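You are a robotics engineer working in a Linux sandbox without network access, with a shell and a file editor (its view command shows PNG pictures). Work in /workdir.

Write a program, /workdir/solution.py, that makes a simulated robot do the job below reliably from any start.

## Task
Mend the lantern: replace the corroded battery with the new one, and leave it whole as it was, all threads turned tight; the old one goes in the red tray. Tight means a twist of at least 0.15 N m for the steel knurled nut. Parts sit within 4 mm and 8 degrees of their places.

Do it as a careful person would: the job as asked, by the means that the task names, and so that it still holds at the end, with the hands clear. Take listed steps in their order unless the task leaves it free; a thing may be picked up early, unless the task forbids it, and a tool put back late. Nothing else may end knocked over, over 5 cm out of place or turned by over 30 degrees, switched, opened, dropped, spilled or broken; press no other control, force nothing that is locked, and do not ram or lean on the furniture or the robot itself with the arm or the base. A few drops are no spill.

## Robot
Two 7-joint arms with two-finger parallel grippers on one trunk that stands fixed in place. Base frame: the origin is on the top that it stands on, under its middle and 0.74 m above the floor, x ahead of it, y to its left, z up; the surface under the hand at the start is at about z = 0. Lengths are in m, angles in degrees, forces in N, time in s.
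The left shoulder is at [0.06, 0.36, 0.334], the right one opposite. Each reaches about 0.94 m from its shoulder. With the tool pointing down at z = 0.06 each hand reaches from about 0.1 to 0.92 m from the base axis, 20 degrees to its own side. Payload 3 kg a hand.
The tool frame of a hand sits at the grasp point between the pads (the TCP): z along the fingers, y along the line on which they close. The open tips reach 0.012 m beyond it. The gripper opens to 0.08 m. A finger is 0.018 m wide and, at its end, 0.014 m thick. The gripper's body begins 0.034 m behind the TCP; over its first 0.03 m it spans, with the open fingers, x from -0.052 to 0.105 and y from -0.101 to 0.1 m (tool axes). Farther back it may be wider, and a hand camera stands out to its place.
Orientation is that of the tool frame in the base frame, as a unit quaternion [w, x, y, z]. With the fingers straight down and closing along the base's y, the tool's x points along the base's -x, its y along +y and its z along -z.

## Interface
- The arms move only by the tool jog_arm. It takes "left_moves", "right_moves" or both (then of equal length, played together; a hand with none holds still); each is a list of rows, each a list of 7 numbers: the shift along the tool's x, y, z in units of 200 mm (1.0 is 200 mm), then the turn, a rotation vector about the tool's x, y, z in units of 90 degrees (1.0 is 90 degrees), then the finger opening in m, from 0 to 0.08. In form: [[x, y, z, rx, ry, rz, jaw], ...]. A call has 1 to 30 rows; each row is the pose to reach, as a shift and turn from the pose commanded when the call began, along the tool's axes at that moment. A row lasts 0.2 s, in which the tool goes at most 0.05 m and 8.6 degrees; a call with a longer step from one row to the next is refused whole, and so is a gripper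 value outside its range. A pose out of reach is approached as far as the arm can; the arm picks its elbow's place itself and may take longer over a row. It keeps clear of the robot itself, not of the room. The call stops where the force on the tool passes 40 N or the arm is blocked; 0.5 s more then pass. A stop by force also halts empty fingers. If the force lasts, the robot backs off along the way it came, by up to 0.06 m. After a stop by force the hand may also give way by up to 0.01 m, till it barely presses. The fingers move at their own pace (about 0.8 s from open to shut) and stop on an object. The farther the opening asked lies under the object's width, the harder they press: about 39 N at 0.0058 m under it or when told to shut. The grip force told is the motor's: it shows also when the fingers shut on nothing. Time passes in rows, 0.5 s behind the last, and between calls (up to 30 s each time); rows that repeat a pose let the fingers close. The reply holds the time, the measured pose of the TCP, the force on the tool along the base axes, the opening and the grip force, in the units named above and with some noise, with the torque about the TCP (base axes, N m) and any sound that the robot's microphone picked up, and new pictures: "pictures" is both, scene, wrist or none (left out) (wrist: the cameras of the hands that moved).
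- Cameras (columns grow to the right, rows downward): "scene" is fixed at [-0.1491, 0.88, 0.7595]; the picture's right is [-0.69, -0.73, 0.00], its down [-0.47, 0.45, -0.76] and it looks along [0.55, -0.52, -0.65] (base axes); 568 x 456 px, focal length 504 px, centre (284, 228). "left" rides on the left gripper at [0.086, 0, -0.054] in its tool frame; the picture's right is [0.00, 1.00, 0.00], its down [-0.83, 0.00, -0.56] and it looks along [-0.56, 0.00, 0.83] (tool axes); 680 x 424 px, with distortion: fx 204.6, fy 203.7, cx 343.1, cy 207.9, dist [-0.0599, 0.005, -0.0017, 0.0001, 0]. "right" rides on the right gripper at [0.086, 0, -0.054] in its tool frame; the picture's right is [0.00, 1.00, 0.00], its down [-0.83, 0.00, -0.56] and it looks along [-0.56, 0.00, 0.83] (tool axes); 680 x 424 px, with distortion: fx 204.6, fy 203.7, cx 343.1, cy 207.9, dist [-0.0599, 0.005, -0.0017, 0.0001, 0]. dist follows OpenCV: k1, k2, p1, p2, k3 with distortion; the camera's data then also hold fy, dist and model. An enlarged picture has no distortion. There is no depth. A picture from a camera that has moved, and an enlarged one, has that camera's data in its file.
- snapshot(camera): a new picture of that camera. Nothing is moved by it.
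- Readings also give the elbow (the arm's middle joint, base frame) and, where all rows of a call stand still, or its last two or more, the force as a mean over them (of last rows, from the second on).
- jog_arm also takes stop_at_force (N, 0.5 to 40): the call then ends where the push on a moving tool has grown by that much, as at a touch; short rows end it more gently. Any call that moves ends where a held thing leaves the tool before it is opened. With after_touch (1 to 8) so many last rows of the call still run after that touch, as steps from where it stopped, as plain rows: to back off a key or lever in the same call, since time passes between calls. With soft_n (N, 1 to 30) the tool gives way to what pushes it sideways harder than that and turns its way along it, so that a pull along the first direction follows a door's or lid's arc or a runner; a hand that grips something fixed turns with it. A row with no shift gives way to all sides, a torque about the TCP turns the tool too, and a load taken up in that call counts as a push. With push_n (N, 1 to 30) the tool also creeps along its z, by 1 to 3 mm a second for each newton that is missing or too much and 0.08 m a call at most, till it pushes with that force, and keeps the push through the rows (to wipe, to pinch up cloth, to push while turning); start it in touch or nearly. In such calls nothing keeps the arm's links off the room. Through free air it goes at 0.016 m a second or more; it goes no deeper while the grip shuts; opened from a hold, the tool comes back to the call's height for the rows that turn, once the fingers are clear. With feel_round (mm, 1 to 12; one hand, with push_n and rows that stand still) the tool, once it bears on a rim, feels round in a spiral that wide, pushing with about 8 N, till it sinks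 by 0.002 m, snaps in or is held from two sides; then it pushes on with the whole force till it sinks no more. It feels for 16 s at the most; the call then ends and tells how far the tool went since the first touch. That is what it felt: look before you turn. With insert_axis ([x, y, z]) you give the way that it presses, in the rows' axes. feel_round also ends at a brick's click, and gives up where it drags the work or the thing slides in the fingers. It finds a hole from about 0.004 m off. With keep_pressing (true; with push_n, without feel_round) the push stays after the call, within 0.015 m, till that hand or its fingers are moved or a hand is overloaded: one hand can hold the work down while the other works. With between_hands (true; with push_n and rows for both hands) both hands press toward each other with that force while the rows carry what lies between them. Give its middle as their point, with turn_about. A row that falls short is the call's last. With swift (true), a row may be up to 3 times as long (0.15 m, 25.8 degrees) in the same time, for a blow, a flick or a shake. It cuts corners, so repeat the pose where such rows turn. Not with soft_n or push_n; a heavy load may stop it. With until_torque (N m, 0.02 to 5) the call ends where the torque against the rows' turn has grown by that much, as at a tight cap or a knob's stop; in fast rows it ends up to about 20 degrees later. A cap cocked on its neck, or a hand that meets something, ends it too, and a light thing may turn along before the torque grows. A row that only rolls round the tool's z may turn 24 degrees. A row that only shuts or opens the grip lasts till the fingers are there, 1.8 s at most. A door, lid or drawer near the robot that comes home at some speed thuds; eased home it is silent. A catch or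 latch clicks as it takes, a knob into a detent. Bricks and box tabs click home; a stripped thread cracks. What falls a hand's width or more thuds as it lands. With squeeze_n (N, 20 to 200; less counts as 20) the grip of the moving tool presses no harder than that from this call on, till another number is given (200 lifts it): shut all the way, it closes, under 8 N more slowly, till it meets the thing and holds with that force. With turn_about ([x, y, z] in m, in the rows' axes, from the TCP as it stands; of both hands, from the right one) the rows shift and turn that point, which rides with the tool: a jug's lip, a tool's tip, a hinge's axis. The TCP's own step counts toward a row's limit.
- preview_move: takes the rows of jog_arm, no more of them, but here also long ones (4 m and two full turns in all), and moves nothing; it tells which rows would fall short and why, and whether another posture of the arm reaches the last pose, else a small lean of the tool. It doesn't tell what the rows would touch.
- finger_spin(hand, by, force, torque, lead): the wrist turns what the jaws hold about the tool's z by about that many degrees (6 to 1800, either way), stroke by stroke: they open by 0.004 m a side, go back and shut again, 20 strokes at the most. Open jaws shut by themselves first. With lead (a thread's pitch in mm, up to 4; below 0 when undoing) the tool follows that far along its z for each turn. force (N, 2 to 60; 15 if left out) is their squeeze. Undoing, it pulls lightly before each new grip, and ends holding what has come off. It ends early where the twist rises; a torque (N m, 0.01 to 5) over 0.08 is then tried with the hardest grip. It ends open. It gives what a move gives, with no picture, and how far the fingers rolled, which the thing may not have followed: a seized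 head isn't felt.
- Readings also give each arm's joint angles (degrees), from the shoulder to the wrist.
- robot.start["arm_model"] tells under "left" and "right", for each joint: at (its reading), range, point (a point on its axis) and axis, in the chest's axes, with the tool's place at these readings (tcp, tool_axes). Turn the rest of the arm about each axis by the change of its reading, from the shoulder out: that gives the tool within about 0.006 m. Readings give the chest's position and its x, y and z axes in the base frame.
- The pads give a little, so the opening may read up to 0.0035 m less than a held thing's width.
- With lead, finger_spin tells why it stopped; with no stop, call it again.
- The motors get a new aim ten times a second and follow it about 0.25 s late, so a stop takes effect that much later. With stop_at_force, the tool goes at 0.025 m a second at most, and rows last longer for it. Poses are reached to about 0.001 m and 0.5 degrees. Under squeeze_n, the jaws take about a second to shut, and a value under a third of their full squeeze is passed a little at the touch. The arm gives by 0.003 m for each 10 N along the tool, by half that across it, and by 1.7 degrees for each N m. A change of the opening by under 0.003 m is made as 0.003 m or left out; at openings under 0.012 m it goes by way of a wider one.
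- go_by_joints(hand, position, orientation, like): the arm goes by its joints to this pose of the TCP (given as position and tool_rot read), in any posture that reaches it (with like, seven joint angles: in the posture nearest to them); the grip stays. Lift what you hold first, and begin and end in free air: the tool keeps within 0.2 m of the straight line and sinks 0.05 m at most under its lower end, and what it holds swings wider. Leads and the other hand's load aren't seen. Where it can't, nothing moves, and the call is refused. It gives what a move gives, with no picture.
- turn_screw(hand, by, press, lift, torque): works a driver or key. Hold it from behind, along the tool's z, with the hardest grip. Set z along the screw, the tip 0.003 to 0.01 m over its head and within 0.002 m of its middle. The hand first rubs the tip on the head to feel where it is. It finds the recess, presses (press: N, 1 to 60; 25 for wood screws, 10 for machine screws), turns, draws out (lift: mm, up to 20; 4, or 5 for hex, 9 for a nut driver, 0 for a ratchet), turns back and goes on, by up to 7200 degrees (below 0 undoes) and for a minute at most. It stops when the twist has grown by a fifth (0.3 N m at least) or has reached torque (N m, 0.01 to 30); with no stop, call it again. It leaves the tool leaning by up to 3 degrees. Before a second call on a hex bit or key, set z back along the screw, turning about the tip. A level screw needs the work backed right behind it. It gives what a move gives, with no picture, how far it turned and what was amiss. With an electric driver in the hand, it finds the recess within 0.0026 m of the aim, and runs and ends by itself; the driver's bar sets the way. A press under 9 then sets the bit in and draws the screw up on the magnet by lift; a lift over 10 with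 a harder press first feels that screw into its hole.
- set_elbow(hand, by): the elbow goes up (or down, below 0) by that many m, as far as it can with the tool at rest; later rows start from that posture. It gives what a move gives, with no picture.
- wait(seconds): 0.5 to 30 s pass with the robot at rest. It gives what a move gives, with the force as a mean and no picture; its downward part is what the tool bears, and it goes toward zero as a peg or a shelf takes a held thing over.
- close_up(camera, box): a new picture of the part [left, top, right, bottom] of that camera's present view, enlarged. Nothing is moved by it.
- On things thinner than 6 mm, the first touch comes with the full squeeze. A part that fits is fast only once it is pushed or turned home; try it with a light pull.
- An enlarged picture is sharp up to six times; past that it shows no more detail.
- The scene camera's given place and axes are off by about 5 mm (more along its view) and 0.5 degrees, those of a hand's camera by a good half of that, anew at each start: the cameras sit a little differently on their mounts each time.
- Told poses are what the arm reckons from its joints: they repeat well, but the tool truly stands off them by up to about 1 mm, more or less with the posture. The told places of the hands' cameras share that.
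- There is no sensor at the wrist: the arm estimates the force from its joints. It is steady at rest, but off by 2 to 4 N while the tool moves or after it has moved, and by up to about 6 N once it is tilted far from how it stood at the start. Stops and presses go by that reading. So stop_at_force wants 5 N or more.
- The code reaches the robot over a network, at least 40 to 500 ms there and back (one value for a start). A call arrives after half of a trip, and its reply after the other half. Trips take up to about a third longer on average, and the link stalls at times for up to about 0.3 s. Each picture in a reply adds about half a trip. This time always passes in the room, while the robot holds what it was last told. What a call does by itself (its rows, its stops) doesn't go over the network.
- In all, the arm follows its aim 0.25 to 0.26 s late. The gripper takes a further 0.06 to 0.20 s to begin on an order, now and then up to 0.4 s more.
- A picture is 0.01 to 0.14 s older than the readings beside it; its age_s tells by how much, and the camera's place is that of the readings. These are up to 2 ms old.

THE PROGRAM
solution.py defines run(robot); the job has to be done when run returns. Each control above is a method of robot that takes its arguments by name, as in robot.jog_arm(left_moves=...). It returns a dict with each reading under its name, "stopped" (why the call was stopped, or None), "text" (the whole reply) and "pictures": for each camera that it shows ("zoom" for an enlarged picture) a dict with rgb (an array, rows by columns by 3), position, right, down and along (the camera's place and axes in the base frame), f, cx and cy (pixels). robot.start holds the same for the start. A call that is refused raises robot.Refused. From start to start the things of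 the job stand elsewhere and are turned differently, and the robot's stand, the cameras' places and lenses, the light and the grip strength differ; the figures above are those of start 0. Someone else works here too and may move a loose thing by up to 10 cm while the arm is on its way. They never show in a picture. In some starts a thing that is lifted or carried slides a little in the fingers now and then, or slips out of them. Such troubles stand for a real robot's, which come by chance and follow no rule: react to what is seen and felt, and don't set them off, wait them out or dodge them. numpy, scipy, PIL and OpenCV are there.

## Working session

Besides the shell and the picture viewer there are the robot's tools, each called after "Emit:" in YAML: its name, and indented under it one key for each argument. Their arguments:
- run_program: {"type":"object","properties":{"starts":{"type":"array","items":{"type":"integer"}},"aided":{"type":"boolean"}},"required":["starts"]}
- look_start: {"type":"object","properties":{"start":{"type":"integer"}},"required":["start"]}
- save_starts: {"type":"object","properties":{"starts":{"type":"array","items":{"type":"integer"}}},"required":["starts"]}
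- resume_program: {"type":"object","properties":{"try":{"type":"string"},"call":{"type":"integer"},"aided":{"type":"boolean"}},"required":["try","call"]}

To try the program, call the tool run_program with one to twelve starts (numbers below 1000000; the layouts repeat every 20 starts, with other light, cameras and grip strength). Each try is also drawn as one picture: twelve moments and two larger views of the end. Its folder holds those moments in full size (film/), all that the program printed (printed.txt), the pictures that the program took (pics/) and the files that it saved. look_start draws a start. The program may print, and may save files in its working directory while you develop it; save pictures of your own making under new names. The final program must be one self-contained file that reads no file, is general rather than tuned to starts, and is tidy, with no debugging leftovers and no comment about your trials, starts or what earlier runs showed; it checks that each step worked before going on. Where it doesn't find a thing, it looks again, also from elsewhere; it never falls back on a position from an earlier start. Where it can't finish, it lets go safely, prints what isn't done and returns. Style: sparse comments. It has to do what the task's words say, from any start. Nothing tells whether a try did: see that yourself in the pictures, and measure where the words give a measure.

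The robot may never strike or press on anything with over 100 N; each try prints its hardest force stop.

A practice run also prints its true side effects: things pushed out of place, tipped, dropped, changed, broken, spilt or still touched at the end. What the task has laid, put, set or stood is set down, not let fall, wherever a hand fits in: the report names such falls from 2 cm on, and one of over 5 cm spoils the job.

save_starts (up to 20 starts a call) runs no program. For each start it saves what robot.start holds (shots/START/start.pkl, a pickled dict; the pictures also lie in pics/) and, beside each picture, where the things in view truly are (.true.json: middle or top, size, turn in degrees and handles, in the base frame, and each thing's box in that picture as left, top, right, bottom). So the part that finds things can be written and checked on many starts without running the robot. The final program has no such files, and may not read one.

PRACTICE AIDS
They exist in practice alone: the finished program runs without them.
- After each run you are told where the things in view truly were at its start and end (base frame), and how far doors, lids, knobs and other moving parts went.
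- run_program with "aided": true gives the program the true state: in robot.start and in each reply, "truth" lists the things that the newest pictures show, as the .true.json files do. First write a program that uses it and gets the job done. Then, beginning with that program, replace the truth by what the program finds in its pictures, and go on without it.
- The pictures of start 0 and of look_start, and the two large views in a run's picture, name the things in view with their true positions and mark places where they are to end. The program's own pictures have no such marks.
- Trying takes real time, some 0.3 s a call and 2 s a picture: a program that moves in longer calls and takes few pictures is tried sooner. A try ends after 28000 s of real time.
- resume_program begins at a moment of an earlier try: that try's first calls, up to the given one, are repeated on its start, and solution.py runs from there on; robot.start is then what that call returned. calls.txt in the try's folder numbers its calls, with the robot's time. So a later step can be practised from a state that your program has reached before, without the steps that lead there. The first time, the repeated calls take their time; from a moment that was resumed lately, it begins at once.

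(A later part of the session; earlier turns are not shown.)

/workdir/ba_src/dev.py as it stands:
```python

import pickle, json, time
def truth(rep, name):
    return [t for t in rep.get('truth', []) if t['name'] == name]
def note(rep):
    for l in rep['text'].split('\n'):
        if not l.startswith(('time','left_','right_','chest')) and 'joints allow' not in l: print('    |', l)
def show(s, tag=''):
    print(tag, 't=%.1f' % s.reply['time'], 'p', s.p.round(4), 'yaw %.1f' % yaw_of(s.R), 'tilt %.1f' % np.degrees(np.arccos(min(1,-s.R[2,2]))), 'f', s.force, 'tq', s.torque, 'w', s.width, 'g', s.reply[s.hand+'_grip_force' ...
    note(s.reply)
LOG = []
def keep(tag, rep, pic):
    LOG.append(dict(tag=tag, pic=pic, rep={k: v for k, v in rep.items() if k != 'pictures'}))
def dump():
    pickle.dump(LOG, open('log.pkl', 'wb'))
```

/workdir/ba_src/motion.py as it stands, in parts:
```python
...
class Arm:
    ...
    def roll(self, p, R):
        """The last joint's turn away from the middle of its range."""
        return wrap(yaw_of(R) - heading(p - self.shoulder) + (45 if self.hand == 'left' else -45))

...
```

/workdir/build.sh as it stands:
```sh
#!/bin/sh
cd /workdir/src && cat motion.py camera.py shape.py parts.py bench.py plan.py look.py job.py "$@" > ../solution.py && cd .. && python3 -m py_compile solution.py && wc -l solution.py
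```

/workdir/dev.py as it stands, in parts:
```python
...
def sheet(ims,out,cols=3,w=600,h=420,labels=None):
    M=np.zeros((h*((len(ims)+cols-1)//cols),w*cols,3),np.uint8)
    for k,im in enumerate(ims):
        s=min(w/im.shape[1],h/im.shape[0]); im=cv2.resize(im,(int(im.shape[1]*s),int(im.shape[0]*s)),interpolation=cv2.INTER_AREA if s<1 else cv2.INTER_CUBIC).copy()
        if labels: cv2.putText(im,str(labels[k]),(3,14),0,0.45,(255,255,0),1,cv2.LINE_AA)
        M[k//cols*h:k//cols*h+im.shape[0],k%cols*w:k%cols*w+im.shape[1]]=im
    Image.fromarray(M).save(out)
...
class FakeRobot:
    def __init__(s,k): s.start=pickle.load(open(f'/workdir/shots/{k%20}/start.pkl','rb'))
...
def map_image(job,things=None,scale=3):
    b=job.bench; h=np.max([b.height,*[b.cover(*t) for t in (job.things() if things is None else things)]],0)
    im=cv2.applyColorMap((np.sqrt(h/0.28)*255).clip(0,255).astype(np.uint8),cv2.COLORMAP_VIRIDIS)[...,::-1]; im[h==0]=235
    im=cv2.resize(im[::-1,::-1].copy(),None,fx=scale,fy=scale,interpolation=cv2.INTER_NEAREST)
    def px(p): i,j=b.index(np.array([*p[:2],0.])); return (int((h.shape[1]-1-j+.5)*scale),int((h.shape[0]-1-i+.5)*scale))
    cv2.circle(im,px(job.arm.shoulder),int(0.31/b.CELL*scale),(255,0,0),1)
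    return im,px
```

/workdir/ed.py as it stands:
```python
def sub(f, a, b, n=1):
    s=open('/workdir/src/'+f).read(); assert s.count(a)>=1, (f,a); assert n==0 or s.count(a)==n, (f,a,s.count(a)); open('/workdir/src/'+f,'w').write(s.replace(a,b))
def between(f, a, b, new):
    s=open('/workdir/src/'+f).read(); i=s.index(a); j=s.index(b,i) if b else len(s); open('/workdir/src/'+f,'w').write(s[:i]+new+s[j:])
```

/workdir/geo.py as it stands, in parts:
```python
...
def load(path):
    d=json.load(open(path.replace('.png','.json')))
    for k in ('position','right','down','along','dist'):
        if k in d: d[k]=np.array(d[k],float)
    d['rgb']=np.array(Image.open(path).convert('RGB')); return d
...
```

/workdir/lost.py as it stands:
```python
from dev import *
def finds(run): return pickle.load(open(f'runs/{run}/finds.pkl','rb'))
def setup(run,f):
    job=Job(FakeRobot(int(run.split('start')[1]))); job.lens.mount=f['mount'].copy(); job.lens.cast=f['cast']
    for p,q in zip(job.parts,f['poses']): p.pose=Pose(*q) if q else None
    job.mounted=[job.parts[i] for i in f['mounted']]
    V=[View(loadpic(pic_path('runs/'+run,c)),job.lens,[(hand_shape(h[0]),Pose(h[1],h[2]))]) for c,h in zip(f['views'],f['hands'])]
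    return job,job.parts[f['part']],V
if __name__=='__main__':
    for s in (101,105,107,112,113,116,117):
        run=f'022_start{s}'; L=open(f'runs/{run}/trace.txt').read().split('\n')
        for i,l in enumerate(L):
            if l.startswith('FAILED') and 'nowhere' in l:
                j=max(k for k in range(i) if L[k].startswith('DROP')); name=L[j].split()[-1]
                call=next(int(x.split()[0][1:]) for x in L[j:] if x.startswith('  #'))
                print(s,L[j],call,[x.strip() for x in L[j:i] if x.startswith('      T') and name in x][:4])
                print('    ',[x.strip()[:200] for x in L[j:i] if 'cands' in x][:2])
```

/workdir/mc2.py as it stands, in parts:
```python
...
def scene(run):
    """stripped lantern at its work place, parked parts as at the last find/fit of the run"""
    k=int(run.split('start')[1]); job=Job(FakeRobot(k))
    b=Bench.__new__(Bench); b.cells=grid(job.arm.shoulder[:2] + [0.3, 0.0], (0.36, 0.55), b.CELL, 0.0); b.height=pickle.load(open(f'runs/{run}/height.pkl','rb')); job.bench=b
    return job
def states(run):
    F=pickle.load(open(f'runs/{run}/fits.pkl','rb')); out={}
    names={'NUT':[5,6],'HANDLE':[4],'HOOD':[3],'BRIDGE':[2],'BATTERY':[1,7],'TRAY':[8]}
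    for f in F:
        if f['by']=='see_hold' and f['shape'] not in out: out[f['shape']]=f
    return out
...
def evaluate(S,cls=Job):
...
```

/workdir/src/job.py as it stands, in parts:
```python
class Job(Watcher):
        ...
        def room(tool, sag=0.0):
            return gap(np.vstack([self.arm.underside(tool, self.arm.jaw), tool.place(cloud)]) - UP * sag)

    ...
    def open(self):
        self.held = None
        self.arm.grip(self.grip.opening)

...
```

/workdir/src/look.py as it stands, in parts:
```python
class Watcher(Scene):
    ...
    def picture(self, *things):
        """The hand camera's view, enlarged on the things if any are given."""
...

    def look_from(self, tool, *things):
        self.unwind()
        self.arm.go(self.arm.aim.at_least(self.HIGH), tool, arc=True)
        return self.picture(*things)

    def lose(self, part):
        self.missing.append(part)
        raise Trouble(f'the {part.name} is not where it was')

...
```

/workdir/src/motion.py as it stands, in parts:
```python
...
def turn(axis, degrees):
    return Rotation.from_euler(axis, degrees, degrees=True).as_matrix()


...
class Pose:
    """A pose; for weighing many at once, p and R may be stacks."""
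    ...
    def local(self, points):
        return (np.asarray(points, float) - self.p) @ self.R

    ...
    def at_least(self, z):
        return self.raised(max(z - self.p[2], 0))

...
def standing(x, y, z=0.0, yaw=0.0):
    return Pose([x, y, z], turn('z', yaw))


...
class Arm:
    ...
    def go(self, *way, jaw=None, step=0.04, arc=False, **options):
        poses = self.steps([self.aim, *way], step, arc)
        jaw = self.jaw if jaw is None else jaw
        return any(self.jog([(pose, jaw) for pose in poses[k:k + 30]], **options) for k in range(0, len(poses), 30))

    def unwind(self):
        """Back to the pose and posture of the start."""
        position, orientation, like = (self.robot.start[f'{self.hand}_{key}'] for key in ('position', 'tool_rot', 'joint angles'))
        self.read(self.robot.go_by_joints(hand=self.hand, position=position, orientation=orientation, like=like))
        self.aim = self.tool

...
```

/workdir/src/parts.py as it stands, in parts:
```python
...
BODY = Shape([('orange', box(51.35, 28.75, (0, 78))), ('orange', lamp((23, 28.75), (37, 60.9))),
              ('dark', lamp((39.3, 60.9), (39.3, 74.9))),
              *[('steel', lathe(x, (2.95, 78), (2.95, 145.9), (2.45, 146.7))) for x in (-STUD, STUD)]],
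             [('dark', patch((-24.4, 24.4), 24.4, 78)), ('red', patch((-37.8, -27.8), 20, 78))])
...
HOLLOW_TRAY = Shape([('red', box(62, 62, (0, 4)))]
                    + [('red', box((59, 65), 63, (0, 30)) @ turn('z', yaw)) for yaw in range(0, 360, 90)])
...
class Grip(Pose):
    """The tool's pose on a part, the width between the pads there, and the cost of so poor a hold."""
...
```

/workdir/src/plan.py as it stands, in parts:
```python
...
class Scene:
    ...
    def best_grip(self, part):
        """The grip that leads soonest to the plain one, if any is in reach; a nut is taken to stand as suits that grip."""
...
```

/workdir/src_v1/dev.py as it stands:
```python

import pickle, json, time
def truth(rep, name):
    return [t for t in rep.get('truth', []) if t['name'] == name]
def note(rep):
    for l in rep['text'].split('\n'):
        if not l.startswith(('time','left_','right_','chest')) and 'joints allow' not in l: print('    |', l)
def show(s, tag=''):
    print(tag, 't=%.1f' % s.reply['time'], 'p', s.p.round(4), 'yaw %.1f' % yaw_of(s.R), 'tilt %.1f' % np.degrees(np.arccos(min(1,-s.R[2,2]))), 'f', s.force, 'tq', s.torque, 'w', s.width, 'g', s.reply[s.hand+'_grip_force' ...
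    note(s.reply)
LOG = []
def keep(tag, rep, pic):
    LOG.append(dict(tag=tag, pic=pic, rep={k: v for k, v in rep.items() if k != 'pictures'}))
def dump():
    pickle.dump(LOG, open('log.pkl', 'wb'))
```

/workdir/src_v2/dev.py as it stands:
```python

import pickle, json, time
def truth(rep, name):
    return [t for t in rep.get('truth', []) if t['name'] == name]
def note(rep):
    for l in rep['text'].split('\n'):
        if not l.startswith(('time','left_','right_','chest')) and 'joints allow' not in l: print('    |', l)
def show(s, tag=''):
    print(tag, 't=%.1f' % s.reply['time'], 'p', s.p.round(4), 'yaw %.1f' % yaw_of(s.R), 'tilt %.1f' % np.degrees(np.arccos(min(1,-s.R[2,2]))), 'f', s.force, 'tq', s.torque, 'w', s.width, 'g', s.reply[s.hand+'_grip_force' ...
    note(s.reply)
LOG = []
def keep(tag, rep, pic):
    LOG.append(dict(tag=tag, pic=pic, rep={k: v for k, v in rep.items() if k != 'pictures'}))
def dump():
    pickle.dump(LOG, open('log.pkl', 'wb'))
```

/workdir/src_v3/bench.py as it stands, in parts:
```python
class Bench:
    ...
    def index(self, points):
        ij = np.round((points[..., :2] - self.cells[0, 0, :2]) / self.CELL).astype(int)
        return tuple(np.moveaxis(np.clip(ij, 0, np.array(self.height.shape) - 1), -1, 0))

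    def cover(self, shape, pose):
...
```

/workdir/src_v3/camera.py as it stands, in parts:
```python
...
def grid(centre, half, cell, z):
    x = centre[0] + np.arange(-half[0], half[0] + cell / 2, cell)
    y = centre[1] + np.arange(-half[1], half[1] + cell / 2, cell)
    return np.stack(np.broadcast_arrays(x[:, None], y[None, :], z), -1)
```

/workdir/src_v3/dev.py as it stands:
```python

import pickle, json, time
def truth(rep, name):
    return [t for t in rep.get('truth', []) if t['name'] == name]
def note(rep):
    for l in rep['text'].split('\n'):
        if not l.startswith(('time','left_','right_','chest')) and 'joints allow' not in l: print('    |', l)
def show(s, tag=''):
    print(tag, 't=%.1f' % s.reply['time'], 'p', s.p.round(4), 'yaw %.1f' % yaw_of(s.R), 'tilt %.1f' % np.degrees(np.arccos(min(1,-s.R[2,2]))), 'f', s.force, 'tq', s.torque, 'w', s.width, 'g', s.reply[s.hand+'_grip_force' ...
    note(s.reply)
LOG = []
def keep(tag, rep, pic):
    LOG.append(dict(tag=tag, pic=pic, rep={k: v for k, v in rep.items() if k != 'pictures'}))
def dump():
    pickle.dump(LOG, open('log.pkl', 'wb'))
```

```bash
cd /workdir && cat > mc3.py <<'EOF'
from mc2 import *
def rmap(run,name,rests,step=0.025,job=None,seed=0):
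    rng=np.random.default_rng(seed)
    job=job or scene(run); f=states(run)[name]
    th=[(globals()[s] if s!='OTHER' else HOLLOW_TRAY,Pose(p,R)) for s,p,R in f['others']]; body=[p for s,p in th if s is BODY][0]
    job.things=lambda *w: th; gap=job.bench.room(th); job.room=lambda *w: gap
    part={'NUT':job.nuts[0],'HANDLE':job.handle,'HOOD':job.hood,'BRIDGE':job.bridge,'BATTERY':job.new}[name]
    h=np.max([job.bench.height,*[job.bench.cover(*t) for t in th]],0); ims=[]
    for r in rests:
        im,px=map_image(job,th); im=np.ascontiguousarray(im)
        for p in grid(body.p+[-0.05,0,0],(0.2,0.225),step,0.0).reshape(-1,3):
            part.pose=standing(*p[:2],0,rng.uniform(0,360))@part.rests[r]
            if np.any((job.bench.cover(part.shape,part.pose)>0)&(h>0)): continue
            g=job.best_grip(part); cv2.circle(im,px(p),4,(0,200,0) if g else (255,0,0),-1)
        ims.append(im[60:,100:560])
    return ims
if __name__=='__main__':
    ims=rmap('024_start120','NUT',(0,1,2),0.03)+rmap('024_start120','BRIDGE',(0,1,3),0.03)
    sheet(ims,'v/m.png',3,460,380)
EOF
timeout 570 python3 mc3.py
```

```text
(no output)
```

View /workdir/v/m.png

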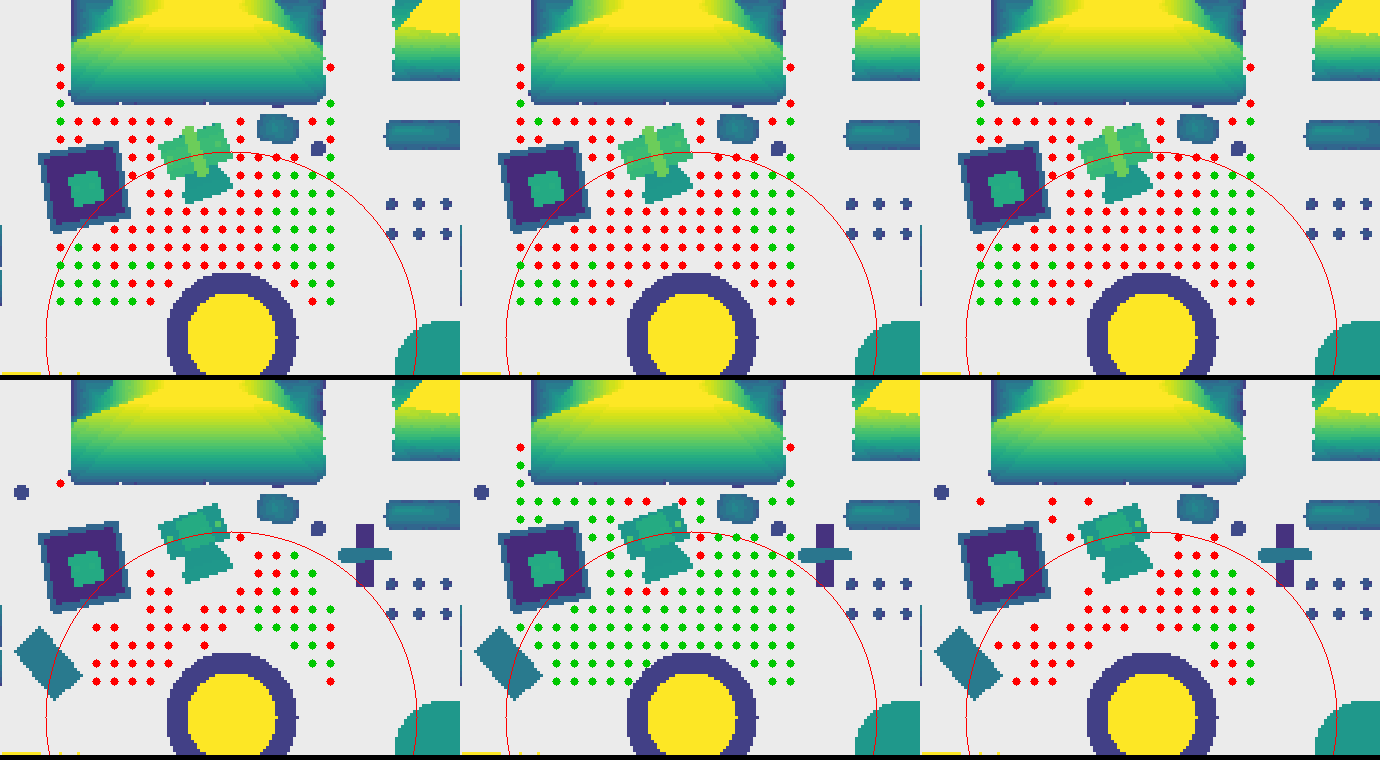

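```bash
cd /workdir && cat > mc4.py <<'EOF'
from mc2 import *
import dev
S=pickle.load(open('S.pkl','rb'))
def rich(shape, axis, width, middle, span):
    y, grips = np.eye(3)['xyz'.index(axis)], {}
    offs={tuple(np.multiply(o,span)) for o in product((-1,-0.5,0,0.5,1),repeat=3) if all(abs(k)!=0.5 or s>30 for k,s in zip(o,span))}
    for angle, back, side, off in product(range(0, 360, 10), (-0.008, 0.0, 0.004,0.008), (1, -1), offs):
        z = turn(axis, angle) @ np.roll(y, 1)
        p = np.add(middle,off) / 1000 - z * back
        grip = Grip(p, np.column_stack([side * np.cross(y, z), side * y, z]), width / 1000,
                    np.linalg.norm(p + z * back - shape.middle) + 1500 * (back + 0.008) ** 2)
        across, aside, deep = grip.local(shape.cloud).T
        in_the_way = (np.abs(across) < 0.014) & (deep < 0.016) & (np.abs(aside) > grip.width / 2 + 0.002)
        if deep.min() > -0.027 and not in_the_way.any():
            grips[angle, side, *p] = grip
    return list(grips.values())
mode=sys.argv[1]
if 'rich' in mode: dev.pinches=rich
if 'nolantern' in mode:
    S2=[]
    for run,name,p,R,others in S:
        b=[o[1] for o in others if o[0]=='BODY'][0]
        S2.append((run,name,p,R,[o for o in others if np.linalg.norm((o[1]-b)[:2])>0.05]))
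    S=S2
if 'soft' in mode: dev.cramp=lambda room: np.where(room < 0.002, np.inf, 1000 * np.maximum(0.03 - room, 0) ** 2)
if 'narrow' in mode: dev.Grip.__init__.__defaults__=(0.0,0.007)
print(mode,end=' '); evaluate(S)
EOF
(for m in rich nolantern soft+narrow; do python3 mc4.py $m; done) > a.out 2>&1 & (for m in rich+soft+narrow rich+soft+narrow+nolantern; do python3 mc4.py $m; done) > b.out 2>&1; wait; cat a.out b.out | sed 's/np.float64//g'
```

```text
rich {'BATTERY': (0.78), 'BRIDGE': (0.35), 'HOOD': (0.73), 'HANDLE': (0.53), 'NUT': (0.18)} 0.517
nolantern {'BATTERY': (0.95), 'BRIDGE': (0.58), 'HOOD': (0.9), 'HANDLE': (0.75), 'NUT': (0.68)} 0.773
soft+narrow {'BATTERY': (0.83), 'BRIDGE': (0.43), 'HOOD': (0.73), 'HANDLE': (0.53), 'NUT': (0.25)} 0.557
rich+soft+narrow {'BATTERY': (0.88), 'BRIDGE': (0.5), 'HOOD': (0.78), 'HANDLE': (0.57), 'NUT': (0.27)} 0.6
rich+soft+narrow+nolantern {'BATTERY': (0.97), 'BRIDGE': (0.7), 'HOOD': (0.97), 'HANDLE': (0.83), 'NUT': (0.7)} 0.833
```

```bash
cd /workdir && cat > e5.py <<'EOF'
from ed import *
between('look.py', "    def unwind(self", "    def lose(", '''    def look_from(self, tool, *things):
        if abs(self.arm.joints[0]) > 140:
            self.arm.go(self.arm.aim.at_least(0.4))
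            self.arm.unwind()
        self.arm.go(self.arm.aim.at_least(self.HIGH), tool, arc=True)
        return self.picture(*things)

''')
sub('motion.py', '"""Back to the pose and posture of the start."""', '"""Back to the pose and posture of the start, for a shoulder that has wound itself up."""')
EOF
python3 e5.py && ./build.sh trace.py
```

```text
1572 solution.py
```

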